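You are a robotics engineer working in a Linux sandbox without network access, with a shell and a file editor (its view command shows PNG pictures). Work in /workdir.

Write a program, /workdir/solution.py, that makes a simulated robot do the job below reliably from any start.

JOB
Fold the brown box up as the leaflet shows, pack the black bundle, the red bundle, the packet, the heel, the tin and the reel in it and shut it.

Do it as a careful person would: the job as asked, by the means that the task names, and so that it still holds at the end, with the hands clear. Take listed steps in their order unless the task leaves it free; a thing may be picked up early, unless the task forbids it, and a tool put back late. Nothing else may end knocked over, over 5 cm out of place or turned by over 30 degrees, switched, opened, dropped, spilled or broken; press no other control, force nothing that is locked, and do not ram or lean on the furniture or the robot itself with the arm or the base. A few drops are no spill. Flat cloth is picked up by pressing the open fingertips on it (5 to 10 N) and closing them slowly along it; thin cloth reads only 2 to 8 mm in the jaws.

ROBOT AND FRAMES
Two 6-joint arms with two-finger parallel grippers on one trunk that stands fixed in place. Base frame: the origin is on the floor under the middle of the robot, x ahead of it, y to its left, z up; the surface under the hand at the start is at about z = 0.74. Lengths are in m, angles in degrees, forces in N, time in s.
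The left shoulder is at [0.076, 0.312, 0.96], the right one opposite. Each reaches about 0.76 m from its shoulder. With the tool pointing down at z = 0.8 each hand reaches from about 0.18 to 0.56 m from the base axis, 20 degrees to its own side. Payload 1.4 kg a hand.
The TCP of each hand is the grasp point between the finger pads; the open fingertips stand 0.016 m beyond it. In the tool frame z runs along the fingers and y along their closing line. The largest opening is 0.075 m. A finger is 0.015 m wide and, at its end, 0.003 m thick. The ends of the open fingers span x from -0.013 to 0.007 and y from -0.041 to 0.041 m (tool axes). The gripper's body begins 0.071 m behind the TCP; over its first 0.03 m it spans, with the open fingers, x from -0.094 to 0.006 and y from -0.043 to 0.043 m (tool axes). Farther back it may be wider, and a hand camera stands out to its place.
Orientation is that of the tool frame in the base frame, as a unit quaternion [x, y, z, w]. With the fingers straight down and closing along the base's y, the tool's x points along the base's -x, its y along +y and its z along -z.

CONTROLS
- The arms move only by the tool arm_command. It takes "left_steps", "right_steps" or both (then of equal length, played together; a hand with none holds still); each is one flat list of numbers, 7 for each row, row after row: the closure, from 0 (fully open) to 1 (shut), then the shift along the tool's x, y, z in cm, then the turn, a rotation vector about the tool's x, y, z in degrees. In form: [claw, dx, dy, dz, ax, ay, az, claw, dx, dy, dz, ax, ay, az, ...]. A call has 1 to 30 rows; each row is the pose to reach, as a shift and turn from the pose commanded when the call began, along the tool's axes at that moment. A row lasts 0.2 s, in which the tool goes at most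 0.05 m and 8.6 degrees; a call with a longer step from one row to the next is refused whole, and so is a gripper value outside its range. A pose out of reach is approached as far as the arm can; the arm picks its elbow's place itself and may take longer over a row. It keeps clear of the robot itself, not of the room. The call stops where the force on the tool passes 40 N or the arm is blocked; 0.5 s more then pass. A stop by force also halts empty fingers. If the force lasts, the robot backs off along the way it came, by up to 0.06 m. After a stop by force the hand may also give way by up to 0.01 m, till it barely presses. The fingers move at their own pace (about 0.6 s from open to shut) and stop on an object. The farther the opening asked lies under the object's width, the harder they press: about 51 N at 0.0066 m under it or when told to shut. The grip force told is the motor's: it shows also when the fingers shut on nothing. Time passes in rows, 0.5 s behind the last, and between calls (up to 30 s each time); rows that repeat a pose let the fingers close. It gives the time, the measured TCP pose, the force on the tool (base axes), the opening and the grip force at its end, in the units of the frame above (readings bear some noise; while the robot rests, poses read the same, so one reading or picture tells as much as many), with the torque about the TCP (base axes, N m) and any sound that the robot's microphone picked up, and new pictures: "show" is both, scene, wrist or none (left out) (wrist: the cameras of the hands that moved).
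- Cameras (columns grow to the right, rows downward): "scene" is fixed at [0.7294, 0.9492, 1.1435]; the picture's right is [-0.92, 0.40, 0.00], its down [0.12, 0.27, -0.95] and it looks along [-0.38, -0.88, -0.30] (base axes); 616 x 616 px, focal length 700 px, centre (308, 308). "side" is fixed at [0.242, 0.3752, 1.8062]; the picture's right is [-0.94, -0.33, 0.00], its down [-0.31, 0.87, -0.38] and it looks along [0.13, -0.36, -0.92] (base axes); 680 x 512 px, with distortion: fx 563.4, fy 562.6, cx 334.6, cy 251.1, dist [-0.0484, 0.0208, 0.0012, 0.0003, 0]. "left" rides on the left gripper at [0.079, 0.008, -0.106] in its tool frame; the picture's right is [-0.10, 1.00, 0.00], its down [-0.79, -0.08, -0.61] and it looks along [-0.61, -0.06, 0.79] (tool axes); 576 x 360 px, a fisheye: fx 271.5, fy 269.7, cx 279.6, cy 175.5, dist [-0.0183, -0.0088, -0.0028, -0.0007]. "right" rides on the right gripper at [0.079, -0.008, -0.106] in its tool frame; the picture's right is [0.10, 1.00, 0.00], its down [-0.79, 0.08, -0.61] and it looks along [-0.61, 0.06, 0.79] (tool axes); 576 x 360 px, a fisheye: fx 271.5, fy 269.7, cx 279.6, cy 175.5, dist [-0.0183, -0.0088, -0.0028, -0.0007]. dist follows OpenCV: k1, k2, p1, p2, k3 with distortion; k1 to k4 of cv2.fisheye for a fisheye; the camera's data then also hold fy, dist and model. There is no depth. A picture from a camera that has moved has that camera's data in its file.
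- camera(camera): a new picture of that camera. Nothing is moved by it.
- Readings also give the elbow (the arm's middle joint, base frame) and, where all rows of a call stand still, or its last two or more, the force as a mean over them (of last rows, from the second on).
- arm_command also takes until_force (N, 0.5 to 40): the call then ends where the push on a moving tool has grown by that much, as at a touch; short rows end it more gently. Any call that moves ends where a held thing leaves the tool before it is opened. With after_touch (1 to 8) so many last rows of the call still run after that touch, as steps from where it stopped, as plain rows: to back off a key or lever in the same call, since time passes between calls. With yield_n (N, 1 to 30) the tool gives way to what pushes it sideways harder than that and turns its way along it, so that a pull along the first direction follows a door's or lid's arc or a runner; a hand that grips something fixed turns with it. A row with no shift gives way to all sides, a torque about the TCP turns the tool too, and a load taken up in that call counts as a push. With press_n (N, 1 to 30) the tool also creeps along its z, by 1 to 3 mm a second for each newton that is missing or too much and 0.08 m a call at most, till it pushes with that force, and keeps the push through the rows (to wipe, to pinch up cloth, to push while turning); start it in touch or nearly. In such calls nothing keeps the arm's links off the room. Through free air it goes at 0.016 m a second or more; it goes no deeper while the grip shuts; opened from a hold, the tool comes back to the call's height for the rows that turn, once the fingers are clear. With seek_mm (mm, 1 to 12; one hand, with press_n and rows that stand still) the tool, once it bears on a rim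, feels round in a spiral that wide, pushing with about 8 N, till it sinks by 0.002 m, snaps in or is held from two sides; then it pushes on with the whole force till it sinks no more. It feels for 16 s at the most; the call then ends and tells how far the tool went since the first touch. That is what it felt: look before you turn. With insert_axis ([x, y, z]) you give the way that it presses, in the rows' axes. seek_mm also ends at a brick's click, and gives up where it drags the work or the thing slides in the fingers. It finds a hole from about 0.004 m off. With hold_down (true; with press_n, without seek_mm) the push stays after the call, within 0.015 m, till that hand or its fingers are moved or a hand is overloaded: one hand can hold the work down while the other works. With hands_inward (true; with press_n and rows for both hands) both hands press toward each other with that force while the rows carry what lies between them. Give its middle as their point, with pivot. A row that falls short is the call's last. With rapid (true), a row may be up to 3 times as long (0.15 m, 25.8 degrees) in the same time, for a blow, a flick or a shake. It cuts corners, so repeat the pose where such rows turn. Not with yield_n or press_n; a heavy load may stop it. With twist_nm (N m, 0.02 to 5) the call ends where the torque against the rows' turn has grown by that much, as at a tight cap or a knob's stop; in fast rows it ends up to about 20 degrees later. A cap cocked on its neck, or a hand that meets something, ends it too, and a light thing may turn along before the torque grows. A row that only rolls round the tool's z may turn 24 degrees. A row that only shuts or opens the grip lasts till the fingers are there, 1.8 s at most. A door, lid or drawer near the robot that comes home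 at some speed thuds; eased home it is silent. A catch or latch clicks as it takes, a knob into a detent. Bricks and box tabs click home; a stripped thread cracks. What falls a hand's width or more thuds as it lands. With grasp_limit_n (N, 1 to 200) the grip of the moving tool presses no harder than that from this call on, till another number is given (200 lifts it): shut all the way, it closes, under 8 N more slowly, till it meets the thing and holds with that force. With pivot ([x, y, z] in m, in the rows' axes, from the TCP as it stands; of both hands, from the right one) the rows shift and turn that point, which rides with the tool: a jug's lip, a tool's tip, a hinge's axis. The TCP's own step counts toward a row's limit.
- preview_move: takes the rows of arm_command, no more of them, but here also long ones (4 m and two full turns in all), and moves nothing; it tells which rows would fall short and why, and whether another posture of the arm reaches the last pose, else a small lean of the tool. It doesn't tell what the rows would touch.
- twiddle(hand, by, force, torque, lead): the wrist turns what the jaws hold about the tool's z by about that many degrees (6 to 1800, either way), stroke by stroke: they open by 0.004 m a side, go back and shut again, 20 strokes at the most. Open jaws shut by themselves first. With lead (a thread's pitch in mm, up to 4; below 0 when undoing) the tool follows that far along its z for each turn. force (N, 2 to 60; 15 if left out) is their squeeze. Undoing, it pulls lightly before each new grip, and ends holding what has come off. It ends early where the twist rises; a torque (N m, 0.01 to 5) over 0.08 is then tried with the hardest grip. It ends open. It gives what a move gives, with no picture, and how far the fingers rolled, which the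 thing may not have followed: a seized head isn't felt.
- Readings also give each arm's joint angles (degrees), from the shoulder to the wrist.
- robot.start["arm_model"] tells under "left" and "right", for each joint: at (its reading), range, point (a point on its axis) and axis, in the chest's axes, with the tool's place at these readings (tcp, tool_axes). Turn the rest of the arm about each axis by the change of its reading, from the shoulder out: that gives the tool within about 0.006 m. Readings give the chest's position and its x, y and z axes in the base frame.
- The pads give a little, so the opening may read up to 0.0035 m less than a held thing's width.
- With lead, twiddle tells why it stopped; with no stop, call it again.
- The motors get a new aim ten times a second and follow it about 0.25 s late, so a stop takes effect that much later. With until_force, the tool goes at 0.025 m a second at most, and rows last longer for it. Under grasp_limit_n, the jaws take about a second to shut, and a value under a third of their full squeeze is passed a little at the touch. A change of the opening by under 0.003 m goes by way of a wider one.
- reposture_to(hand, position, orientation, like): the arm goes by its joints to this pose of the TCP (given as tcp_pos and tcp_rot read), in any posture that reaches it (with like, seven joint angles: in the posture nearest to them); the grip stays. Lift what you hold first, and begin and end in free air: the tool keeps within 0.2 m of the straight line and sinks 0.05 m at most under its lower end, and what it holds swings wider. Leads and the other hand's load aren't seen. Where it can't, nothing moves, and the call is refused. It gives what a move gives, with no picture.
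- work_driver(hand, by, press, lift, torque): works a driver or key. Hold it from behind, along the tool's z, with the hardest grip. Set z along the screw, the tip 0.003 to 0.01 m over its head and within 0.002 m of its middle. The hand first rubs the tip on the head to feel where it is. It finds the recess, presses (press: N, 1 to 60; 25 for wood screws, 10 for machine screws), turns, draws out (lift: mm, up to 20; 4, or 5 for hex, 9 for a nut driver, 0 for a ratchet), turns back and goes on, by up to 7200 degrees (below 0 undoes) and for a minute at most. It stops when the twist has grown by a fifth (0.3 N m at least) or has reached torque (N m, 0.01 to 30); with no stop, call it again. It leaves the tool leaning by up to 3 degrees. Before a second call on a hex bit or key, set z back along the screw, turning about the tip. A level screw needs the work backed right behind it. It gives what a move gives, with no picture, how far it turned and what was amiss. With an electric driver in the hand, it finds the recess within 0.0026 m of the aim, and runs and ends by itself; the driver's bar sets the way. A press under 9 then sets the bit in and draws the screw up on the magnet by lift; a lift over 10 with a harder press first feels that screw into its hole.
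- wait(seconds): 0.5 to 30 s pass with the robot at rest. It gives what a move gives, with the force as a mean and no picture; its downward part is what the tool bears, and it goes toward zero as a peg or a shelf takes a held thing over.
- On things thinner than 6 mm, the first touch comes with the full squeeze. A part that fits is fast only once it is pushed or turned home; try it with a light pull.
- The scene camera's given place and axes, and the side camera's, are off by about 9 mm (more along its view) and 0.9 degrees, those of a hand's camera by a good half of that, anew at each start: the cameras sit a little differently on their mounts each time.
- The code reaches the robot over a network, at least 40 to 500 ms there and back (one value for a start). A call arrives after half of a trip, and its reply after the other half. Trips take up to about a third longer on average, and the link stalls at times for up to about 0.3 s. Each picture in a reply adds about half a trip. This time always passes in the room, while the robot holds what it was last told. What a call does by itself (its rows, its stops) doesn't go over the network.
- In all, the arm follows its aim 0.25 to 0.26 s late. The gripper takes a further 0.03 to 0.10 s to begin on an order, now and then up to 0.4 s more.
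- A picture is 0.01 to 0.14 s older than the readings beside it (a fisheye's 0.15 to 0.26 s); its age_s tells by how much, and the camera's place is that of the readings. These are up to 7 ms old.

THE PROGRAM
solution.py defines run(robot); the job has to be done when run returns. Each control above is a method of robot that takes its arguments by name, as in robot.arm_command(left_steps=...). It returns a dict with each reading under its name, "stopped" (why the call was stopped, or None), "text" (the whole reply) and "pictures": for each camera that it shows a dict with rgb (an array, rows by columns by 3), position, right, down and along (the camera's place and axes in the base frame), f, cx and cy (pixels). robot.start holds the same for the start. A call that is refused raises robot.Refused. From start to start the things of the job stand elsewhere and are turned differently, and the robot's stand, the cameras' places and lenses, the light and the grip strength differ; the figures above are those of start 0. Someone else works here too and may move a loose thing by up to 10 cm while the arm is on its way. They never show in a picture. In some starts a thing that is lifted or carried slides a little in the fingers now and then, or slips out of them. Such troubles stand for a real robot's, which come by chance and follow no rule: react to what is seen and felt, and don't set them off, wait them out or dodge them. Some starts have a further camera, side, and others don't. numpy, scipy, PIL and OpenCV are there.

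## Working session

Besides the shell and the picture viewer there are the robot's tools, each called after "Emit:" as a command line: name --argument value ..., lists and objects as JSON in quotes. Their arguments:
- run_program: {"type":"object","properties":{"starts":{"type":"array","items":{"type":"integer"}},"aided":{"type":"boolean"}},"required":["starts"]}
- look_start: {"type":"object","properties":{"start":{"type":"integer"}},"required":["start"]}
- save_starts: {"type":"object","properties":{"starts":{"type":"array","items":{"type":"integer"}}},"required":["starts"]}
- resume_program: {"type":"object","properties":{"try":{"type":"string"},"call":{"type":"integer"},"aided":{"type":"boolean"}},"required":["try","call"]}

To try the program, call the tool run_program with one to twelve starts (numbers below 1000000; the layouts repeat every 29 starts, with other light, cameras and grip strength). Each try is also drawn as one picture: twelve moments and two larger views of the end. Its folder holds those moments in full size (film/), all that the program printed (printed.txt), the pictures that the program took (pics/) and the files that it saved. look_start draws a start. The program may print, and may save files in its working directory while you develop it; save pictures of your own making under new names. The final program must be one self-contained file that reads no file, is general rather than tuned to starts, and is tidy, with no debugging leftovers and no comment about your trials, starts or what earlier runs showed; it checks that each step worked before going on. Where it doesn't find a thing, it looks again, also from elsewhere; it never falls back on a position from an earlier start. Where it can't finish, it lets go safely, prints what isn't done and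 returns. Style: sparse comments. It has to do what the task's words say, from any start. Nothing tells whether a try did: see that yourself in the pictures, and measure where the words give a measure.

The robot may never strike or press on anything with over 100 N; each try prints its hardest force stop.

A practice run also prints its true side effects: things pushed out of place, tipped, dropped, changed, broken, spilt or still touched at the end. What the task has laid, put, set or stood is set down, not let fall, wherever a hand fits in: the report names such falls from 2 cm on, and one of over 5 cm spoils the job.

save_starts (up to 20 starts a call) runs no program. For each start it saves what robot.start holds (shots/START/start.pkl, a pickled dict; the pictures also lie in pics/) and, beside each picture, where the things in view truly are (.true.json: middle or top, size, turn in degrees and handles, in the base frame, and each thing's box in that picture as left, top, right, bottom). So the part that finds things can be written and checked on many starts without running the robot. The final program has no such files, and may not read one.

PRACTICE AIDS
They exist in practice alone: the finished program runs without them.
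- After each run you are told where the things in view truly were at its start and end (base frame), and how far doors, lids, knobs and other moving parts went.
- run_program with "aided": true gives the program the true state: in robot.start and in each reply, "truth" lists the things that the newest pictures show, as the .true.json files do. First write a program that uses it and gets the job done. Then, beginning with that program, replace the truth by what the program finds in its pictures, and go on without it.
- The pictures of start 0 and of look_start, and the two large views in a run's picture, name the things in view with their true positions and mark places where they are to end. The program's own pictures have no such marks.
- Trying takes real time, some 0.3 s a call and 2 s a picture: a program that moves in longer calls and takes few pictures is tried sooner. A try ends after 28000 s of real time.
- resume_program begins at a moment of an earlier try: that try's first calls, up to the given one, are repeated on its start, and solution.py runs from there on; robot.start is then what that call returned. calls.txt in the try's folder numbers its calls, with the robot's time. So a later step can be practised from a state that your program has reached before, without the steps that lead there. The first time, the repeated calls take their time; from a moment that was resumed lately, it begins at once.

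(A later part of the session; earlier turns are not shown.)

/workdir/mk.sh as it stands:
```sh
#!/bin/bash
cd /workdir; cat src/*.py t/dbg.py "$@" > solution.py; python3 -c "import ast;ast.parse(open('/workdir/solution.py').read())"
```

```bash
cd /workdir && cat src/i_pack.py
```

```text
# ---- moving the things and the blank

GRASP = np.array([-1.0, 0.0, 14.5])
SLOTS = {"packet": (-24, 70, 180), "black bundle": (2, 24, 180), "reel": (36, 72, 90),
         "red bundle": (2, -20, 180), "tin": (30, -69, -90), "heel": (-29, -68, -90)}
# Rectangles of the box frame that the blank and the low grippers need: x from and to, half width.
BLANK = [(-183, 320, 108), (-136, 272, 157)]
NEEDED = [(-140, 150, 160), (-140, -100, 180), (-15, 55, 242), (70, 150, 180)]
NEEDED_BY_TALL = [(-165, -105, 318), (-165, -25, 250), (-15, 105, 275)]


def beyond(rectangles, P):
    """How far points lie outside all of these rectangles; below zero inside."""
    x0, x1, half = np.array(rectangles, float).T
    d = np.stack([np.maximum(x0 - P[..., :1], P[..., :1] - x1), np.abs(P[..., 1:2]) - half])
    return (np.linalg.norm(np.maximum(d, 0), axis=0) + np.minimum(d.max(0), 0)).min(-1)


class Packer(Folder):
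    def __init__(self, robot):
        super().__init__(robot)
        self.places, self.loose = {}, list(SLOTS)
        self.middle = self.edge = None

    def on_the_table(self, p):
        return self.edge - 40 < p[0] < self.edge + 620 and abs(p[1] - self.middle) < TABLE_HALF + 5

    def locate(self, names, pictures):
        for name in names:
            self.places[name] = find_thing(THINGS[name], pictures, self.on_the_table)

    def find(self, names, pictures=()):
        """Finds things, looking from more and more places."""
        self.locate(names, pictures)
        for poses in (SURVEY[1:], SEARCH + SURVEY):
            lost = [name for name in names if self.places[name] is None]
            if lost:
                self.park()
                self.locate(lost, self.survey(poses))

    def glance(self, hand, name):
        """Looks for a thing near its last place, if need be also from a little to the side; whether it was seen."""
        last = self.places[name][:3, 3]
        for aside in (False, True):
            if aside:
                self.go(hand, Step(self.eased(hand, pose([10, 45 * SIDE[hand], 15]) @ self.hands[hand].goal), pace=20))
            self.places[name] = find_thing(THINGS[name], [self.picture(hand)],
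                                           lambda p: np.linalg.norm(p - last) < 130 and self.on_the_table(p), 0.35)
            if self.places[name] is not None:
                return True
        return False

    def hand_for(self, name):
        y = 0 if self.places[name] is None else self.places[name][1, 3] - self.box[1, 3]
        return "left" if (y if abs(y) > 110 else SLOTS[name][1]) > 0 else "right"

    def facing(self, hand, name):
        """The heading of the tool's flat side for gripping a thing."""
        T = self.places[name]
        toward = heading(self.hands[hand].arm.points[0] - T[:3, 3])
        return toward + wrap(heading(T[:3, 0]) - toward, 180) if THINGS[name].period else \
            180 - SIDE[hand] * (70 if T[0, 3] < 300 else 20)

    def radius(self, hand, P):
        return np.linalg.norm((P - self.hands[hand].arm.points[0])[..., :2], axis=-1)

    def least_x(self, hand, name):
        """How near to the robot's body the gripper may take this thing."""
        return np.interp(abs(wrap(self.facing(hand, name) - 180)), [0, 30, 60, 90, 105], [292, 286, 254, 246, 266])

    def in_reach(self, hand, name):
        p = self.places[name][:3, 3]
        return self.radius(hand, p) < 478 and p[0] > self.least_x(hand, name)

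    def room(self, name, P):
        """How far points keep from the other things and from the blank, which they may come closer to."""
        others = [np.linalg.norm(P[..., None, :2] - apply(T, THINGS[n].body)[:, :2], axis=-1).min(-1)
                  for n, T in self.places.items() if n != name and T is not None]
        return np.min(others + [beyond(BLANK, apply(inv(self.box), P)) + 16], 0)

    def drag_goal(self, hand, name):
        """The shift that brings a thing into reach past its neighbours."""
        T, foot = self.places[name], self.hands[hand].arm.points[0]
        p = T[:3, 3]
        if self.radius(hand, p) < 400:
            shifts = [(self.least_x(hand, name) + 25 - p[0]) * X + y * Y for y in range(-40, 41, 10)]
        else:
            shifts = [(foot - p + rot(Z, a) @ (p - foot) * r / self.radius(hand, p)) * [1, 1, 0]
                      for a in range(-24, 25, 3) for r in (440, 455)]

        def merit(shift):
            P = apply(T, THINGS[name].body) + np.linspace(0.2, 1, 17)[:, None, None] * shift
            inside = TABLE_HALF - 25 - abs(p[1] + shift[1] - self.middle)
            return min(self.room(name, P).min(), 22) + 3 * min(inside, 0) - 0.05 * np.linalg.norm(shift)

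        return max(shifts, key=merit)

    def fingertip(self, hand, tip):
        """The pose for pressing on a point. It leans only about the closing line, which keeps the pads lowest."""
        out, far = unit((tip - self.hands[hand].arm.points[0]) * [1, 1, 0]), self.radius(hand, tip)
        tilt = np.interp(far, [460, 555, 600, 640, 690], [0, 20, 30, 40, 50]) - 15 * ramp(tip[0], 330, 270)
        beyond_middle = min(7 * ramp(far, 560, 660), 699 - far - (tip[2] - TABLE - 20) / 3)
        return tool(tip + out * beyond_middle, rot(np.cross(out, Z), tilt) @ -Z, -out)

    def drag(self, hand, name):
        """Draws a thing into reach: a flat one under the shut fingers, one that would topple between the jaws."""
        H, thing = self.hands[hand], THINGS[name]
        gripped = thing.height > 25

        def at(lift, shift=0.0):
            return self.fingertip(hand, self.places[name][:3, 3] + Z * (thing.height + lift) + shift)

        self.travel(hand, at(35), 66 * gripped, height=130)
        for _ in range(2):
            before = self.places[name]
            if not self.glance(hand, name) or self.in_reach(hand, name):
                return
            self.go(hand, Step(at(20), pace=12))
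            if apart(before, self.places[name])[0] < 15:
                break
        shift, done = self.drag_goal(hand, name), 1
        if gripped:
            T = at(10 - thing.height)
            self.go(hand, Step(T, pace=8), Step(None, 0, rows=6), squeeze=20)
            self.check_grip(hand, 18, 65)
            self.go(hand, Step(pose(shift) @ T, pace=10))
            self.attempt(hand, Step(H.T, rows=2), Step(None, 60, rows=4), squeeze=200)
        else:
            self.go(hand, Step(at(0), pace=5), Step(at(-1), push=-4 * Z, rows=2))
            for done in np.linspace(0, 1, int(np.linalg.norm(shift) / 45) + 2):
                self.go(hand, Step(at(-1, done * shift), push=1.5 * min(1, 9 * done) * unit(shift) - 4 * Z, pace=10))
                if H.tip[2] < TABLE + thing.height - 10:
                    break
        self.places[name] = pose(shift) @ self.places[name] if done == 1 else None
        self.let_up(hand, 55)

    def pick(self, hand, name):
        """Grips a thing from above and lifts it. Gives how high the fingertips are when the thing stands, or None."""
        H, opening = self.hands[hand], min(75, THINGS[name].width + 28)

        def at(z):
            return tool(self.places[name][:3, 3] + z * Z, -Z, rot(Z, self.facing(hand, name)) @ X, GRASP)

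        self.travel(hand, at(55), opening, height=130)
        for _ in range(4):
            before = at(55)
            if not self.glance(hand, name) or not self.in_reach(hand, name):
                return None
            self.go(hand, Step(at(55), pace=20))
            shift, turn = apart(before, at(55))
            if shift < 8 and turn < 12:
                break
        self.go(hand, Step(at(2), pace=10), Step(at(0), push=-2 * Z, rows=2))
        felt = H.tip[2] - TABLE
        if felt < 12:
            self.go(hand, Step(at(felt + 4), rows=2), Step(None, 0, rows=6), squeeze=35)
            height = H.tip[2] - TABLE - felt
            if H.gap > 18 and self.attempt(hand, Step(at(30), pace=8)) and H.gap > 18:
                return height
            self.attempt(hand, Step(None, opening, rows=3), squeeze=200)
        self.let_up(hand, 50)
        return None

    def bring(self, name, target=None, over=45):
        """Gets a thing into reach, and sets it down at target(): its foot there, the tool's x along that x."""
        for _ in range(7):
            if self.places[name] is None:
                self.find([name])
            if self.places[name] is None:
                break
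            hand = self.hand_for(name)
            H = self.hands[hand]
            self.park(OTHER[hand])
            try:
                if not self.in_reach(hand, name):
                    self.drag(hand, name)
                    continue
                if target is None:
                    return
                height = self.pick(hand, name)
                if height is None:
                    continue
                goal = target()

                def at(z):
                    return tool(goal[:3, 3] + (height + z) * Z, -Z, goal[:3, 0], GRASP)

                self.travel(hand, at(20), height=over + height, pace=10)
                self.check_grip(hand, 18, 65)
                self.go(hand, Step(at(1), pace=4), Step(at(0), push=-1.5 * Z, rows=2))
                self.attempt(hand, Step(H.T), Step(None, H.gap + 9, rows=3), squeeze=200)
                self.let_up(hand, over)
                self.places[name] = goal
                return
            except Failed:
                self.recover()
                self.places[name] = None
        raise Failed(f"the {name} could not be moved")

    def recover(self):
        """Takes the load off both hands, sets down what they carry, opens them and draws them back."""
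        for hand, H in self.hands.items():
            self.attempt(hand, Step(H.T, rows=2))
        for hand, H in self.hands.items():
            for _ in range(30 * (H.claw > 0.9 and H.gap > 15)):
                if not self.attempt(hand, Step(pose(-6 * Z) @ H.goal, pace=3)) or H.T[2, 3] > H.goal[2, 3] + 6:
                    break
            if H.tip[2] < TABLE + 200 or H.claw > 0.9 and H.gap > 1:
                self.attempt(hand, Step(None, min(75, H.gap + 16) * (H.gap > 1), rows=3), squeeze=200)
                self.attempt(hand, Step(self.eased(hand, H.goal @ pose(-50 * Z)), pace=12))
        self.park()

    def at_home(self, within=(15, 5)):
        return np.less(apart(self.box, self.home), within).all()

    def spot_for(self, hand, name):
        """A place for a thing that is in the way, or None if none is better than its own."""
        thing = THINGS[name]
        rim = thing.body * [1, 1, 0]

        def cost(P, margin):
            needed = beyond(NEEDED + NEEDED_BY_TALL * (thing.height > 25), apply(inv(self.home), P)).min(-1)
            swept = np.min([beyond(BLANK, apply(inv(blend(self.box, self.home, t)), P)).min(-1)
                            for t in np.linspace(0, 1, 6)], 0)
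            near_edge = np.interp(P[..., 0].mean(-1) - self.edge, [100, 200], [1, 1 if self.at_home() else 0.08])
            return np.maximum(margin - needed, 0) + near_edge * np.maximum(margin - swept, 0)

        now = cost(apply(self.places[name], rim), 0)
        if now < 5:
            return None
        spots = np.array([on_table(x, y, yaw) for x in np.arange(max(self.edge + 25, 260), 560, 10)
                          for y in self.middle + SIDE[hand] * np.arange(90, TABLE_HALF - 17, 7)
                          for yaw in (180 - 70 * SIDE[hand], 180)[:1 + (x > 298)]])
        P = np.array([apply(T, rim) for T in spots])
        jaws = np.array([apply(T, np.c_[oblong(20, thing.width + 40), np.zeros(4)]) for T in spots])
        room = np.minimum(self.room(name, P).min(1), self.room(name, jaws).min(1) + 10)
        reach = self.radius(hand, spots[:, :3, 3])
        free = (room > 22) & (reach > 205) & (reach < 465)
        total = cost(P, 5) + 0.1 * np.maximum(45 - room, 0) + 0.005 * np.abs(spots[:, :2, 3] - self.places[name][:2, 3]).sum(1)
        total += 0.1 * np.maximum(np.abs(spots[:, 1, 3] - self.middle) - TABLE_HALF + 50, 0) + 1e3 * ~free
        return spots[total.argmin()] if total.min() < now else None

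    def slide_blank(self):
        """Slides the flat blank home under the fingertips. The hand with the longer way presses harder."""
        def at(hand, box, z=0):
            return self.fingertip(hand, apply(box, MIRROR[hand] * [104, 131, z]))

        for hand in HANDS:
            self.travel(hand, at(hand, self.box, 40), 0)
        for _ in range(6):
            self.look()
            if self.at_home((7, 2)):
                break
            first = flat(self.box)
            ways = {h: apart(at(h, first), at(h, self.home))[0] for h in HANDS}
            longest = max(ways.values())
            path = [blend(first, self.home, t) for t in np.linspace(0, min(1, 90 / longest), int(min(longest, 90) / 12) + 2)[1:]]
            pushes = {h: -max(3, 11 * ways[h] / longest) * Z for h in HANDS}
            self.rig.move(**{h: [Step(at(h, first, 25), pace=12), Step(at(h, first, 1), pace=6),
                                 Step(at(h, first), push=pushes[h], rows=2)] for h in HANDS})
            for _ in range(4):
                self.rig.move(**{h: [Step(at(h, B), push=pushes[h]) for B in path] for h in HANDS})
                short = {h: (apply(at(h, path[-1]), TIP) - H.tip) * [1, 1, 0] for h, H in self.hands.items()}
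                if max(map(np.linalg.norm, short.values())) < 3:
                    break
                for h, v in short.items():
                    pushes[h][:2] = np.clip(pushes[h] + 0.9 * v / self.hands[h].give(unit(v)), -7, 7)[:2]
                path = path[-1:] * 2
            self.box = path[-1]
            self.rig.move(**{h: [Step(push=-3 * Z, rows=2), Step(at(h, self.box, 40), pace=10)] for h in HANDS})

    def clear_away(self, name):
        if self.places[name] is not None and self.at_home():
            self.bring(name)
        spot = None if self.places[name] is None else self.spot_for(self.hand_for(name), name)
        if spot is not None:
            self.bring(name, lambda: spot)

    def prepare(self):
        """Brings the blank square in front of the robot, and the things into reach but out of the way."""
        pictures = self.calibrate()
        self.edge = apply(self.box, [(-181, 100, 0), (-181, -100, 0), (-135, 145, 0), (-135, -145, 0)])[:, 0].min()
        self.middle = table_middle(pictures, apply(self.box, 70 * X)[1])
        self.home = on_table(np.clip(self.edge + 95, 355, 362), np.clip(self.middle, -30, 30))
        for _ in range(6):
            self.find(THINGS, pictures)
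            for name in sorted(THINGS, key=lambda n: 0 if self.places[n] is None else self.places[n][0, 3]):
                self.clear_away(name)
            self.park()
            self.look()
            if self.at_home():
                return
            try:
                self.slide_blank()
            except Failed:
                self.recover()
            pictures = self.survey(SURVEY[1:])
            self.look()
        raise Failed("the blank could not be put in place")

    def slot(self, name):
        x, y, toward = SLOTS[name]
        self.look(OTHER[self.hand_for(name)])
        return self.box @ pose([x, y, 3], rot(Z, toward))

    def pack(self, name):
        """Sets a thing in its place in the box. It counts as packed unless it is then seen somewhere else."""
        hand = self.hand_for(name)
        self.bring(name, lambda: self.slot(name), 64)
        if not self.glance(hand, name) or (np.abs(apply(inv(self.box) @ self.places[name], THINGS[name].body)[:, :2])
                                           < [76, 104]).all():
            self.loose.remove(name)
            self.places[name] = None
```

```bash
cd /workdir && cat src/j_job.py
```

```text
# ---- shutting the lid, and the job as a whole

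LID_LEANS = leans((48, -18, 52, 180), (90, -10, 45, 180), (115, -6, 44, 170), (150, -8, 32, 110), (180, -5, 25, 100))


class Job(Packer):
    def __init__(self, robot):
        super().__init__(robot)
        self.load = dict.fromkeys(HANDS, 0.0)
        self.left_to_do = ["fold the box", "pack the things", "shut the lid"]

    def follow(self, **legs):
        """One short move of each hand named. A hand that falls short along its way leans harder the next time."""
        try:
            self.rig.move(**{h: [Step(T, 0, way * self.load[h] + drag, pace=8, rows=2)]
                             for h, (T, way, _, drag) in legs.items()})
        except Stopped:
            self.load = {h: load / 2 for h, load in self.load.items()}
            return
        for hand, (T, way, most, _) in legs.items():
            H = self.hands[hand]
            self.load[hand] = np.clip(self.load[hand] + 0.7 * ((apply(T, TIP) - H.tip) @ way) / H.give(way), 0, most)

    def on_lid(self, back, lid, most=6.0, drag=1.0, away=0.0):
        """The left fingers push near the lid's crease, so that the back wall rises before the lid comes down."""
        spot = [np.interp(back + lid, [40, 100, 130], values) for values in ([215, 193, 173], [80, 55, 45])]
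        T, normal = self.against("left", "lid", dict(back=back, lid=lid), spot, *LID_LEANS(back + lid), away)
        return T, normal, most, np.cross(normal, self.box[:3, 1]) * drag

    def in_front(self, x, z, most=7.0, y=-38, forward=29):
        return self.at("right", [x, y, z], *lean(forward, 15, 90)), self.box[:3, 0], most, 0 * Z

    def on_flap(self, lid, flap, away=0.0):
        return *self.against("right", "flap", dict(back=90, lid=lid, flap=flap), (306, -38), *lean(29, 15, 90), away), 7, 0 * Z

    def lower_lid(self):
        """Pushes the lid over till the wings are inside, with the right fingers before the box as a stop."""
        back, lid = self.angles["back"], self.angles["lid"]
        self.travel("right", self.in_front(-92, 35)[0], 0)
        T = self.on_lid(back, lid, away=12)[0]
        self.travel("left", T @ pose(-75 * Z), 0, height=150)
        self.go("left", Step(T, pace=12))
        self.load.update(left=0.5, right=0.0)
        keys = [(60, max(lid, 20) + 5, 0), (90, max(lid + 10, 33), 0), (93, 50, 0.5), (94, 59, 1)]
        keys = [(back, lid, 0)] + [key for key in keys[:-1] if key[0] + key[1] > back + lid + 8] + keys[-1:]
        for back, lid, drag in between(keys, 4):
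            self.follow(left=self.on_lid(back, lid, 6, drag), right=self.in_front(-84, 35))
        self.load["right"] = 0
        for x, z in ((-104, 45), (-108, 104)):
            self.follow(left=self.on_lid(90, 60), right=self.in_front(x, z, 0))
        self.expect(2.5, dict(back=90))
        self.expect(8, dict(lid=63))

    def tuck_flap(self):
        """Bends the flap past upright with the right fingertips and goes down with it behind the front wall."""
        def pressed(lid):
            return self.in_front(-62, 23 + 148.7 * np.cos(np.radians(lid)))

        self.look(near=True)
        self.look(near=True)
        lid, flap = self.angles["back"] + self.angles["lid"] - 90, self.angles["flap"]
        if not 52 < lid < 73:
            raise Failed("the lid is not where the flap can be tucked")
        self.follow(left=self.on_lid(90, lid - 2), right=self.on_flap(lid, flap, 9))
        for fold in np.linspace(flap, 100, 4):
            self.follow(left=self.on_lid(90, lid, 10), right=self.on_flap(lid, fold))
        for fold in (lid, lid, lid, *np.arange(lid + 2.5, 80, 2.5)):
            self.follow(left=self.on_lid(90, fold + 2, 10), right=pressed(fold))
        self.load["right"] = 0
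        self.follow(left=self.on_lid(90, 82, 10, 1.5), right=self.in_front(-100, 88, 0))
        self.expect(5, dict(lid=78))
        self.expect(20, dict(flap=90))
        self.look(near=True, scan=["flap"])
        if self.angles["flap"] < 82:
            raise Failed("the flap stayed outside")

    def shut(self):
        self.stand(self.loading("right"))
        self.lower_lid()
        self.tuck_flap()
        for lid in (86, 90):
            self.follow(left=self.on_lid(90, lid, 10, 1.5))
        self.go("right", Step(self.in_front(-90, 105, forward=15)[0], pace=10))
        for z in (100, 70, 55, 48, 44, 42, 42):
            self.follow(right=(self.in_front(-50, z, y=58, forward=8)[0], -Z, 12, 0 * Z))
        self.let_go("left", 0, 50)
        self.park("left")
        self.let_up("right", 60)
        self.wait(20)
        self.expect(6, dict(back=88, lid=89, flap=90))

    def ensure(self, what, done, act, *hinges):
        """Repeats an action till the pictures show that it has worked."""
        for _ in range(4):
            if done():
                return
            try:
                act()
            except Failed:
                self.recover()
                self.expect(25, {n: self.angles[n] for n in hinges})
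            self.park()
            self.look(scan=hinges)
        if not done():
            raise Failed(what)

    def stand(self, target, within=(12, 5)):
        """Slides the box to a place, by the best hold that it offers."""
        def slide():
            raised = [hand for hand in HANDS if self.angles[hand + " side"] > 55]
            if not raised:
                return self.slide_blank()
            (self.take_front if self.latched() else self.take_wall)(raised[-1])
            self.shift_box(raised[-1], target)
            self.let_go(raised[-1], 40)

        self.ensure("the box could not be moved", lambda: np.less(apart(self.box, target), within).all(), slide)

    def latched(self):
        return self.rig.clicks >= 2 and self.angles["top"] + self.angles["inner"] > 160

    def fold_side(self, hand):
        def act():
            self.stand(self.home, (22, 7))
            self.side_up(hand)

        self.ensure(f"the {hand} side is not up", lambda: self.angles[hand + " side"] > 68, act, hand + " side")

    def fold_ears(self):
        for hand in HANDS[::-1]:
            def act():
                self.stand(self.home, (22, 7))
                self.ears_in(hand)

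            self.ensure(f"the {hand} ears are not in", lambda: not self.ears_out(hand), act,
                        *(f"{hand} {which} ear" for which in self.ears_out(hand)))

    def fold(self):
        def front():
            self.fold_ears()
            self.front_up()

        def wing(hand):
            self.fold_ears()
            self.wing_in(hand)

        for hand in HANDS:
            self.fold_side(hand)
        self.fold_ears()
        self.ensure("the front wall is not locked", self.latched, front, "front", "top", "inner")
        for hand in HANDS[::-1]:
            self.ensure(f"the {hand} wing is not in", lambda: self.angles[hand + " wing"] > 80, lambda: wing(hand),
                        "back", "lid", hand + " wing")
        self.ensure("the flap is not in", lambda: self.angles["flap"] > 58, self.flap_in, "back", "lid", "flap")

    def fill(self):
        for _ in range(3):
            for hand in HANDS:
                for name in [n for n in self.loose if SLOTS[n][1] * SIDE[hand] > 0]:
                    self.stand(self.loading(hand), (25, 10))
                    self.pack(name)
                self.park()
        if self.loose:
            raise Failed(f"these are not in the box: {', '.join(self.loose)}")

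    def close(self):
        self.ensure("the lid does not stay shut", lambda: self.angles["back"] + self.angles["lid"] > 171
                    and self.angles["flap"] > 70, self.shut, "back", "lid", "flap")


def run(robot):
    job = Job(robot)
    try:
        job.prepare()
        for stage in (job.fold, job.fill, job.close):
            stage()
            job.left_to_do.pop(0)
        print("The box is folded, packed and shut.")
    except Failed as problem:
        print(f"Stopped, because {problem}. Not done: {', '.join(job.left_to_do)}.")
        job.recover()
```

```bash
cd /workdir && ./mk.sh t/x4.py && timeout 300 python3 t/d3.py "[(358,0)]" 2>&1 | tail -15 | cut -c1-200
```

```text
358 0 {'r:let_go<slide': (5, 5)}
```

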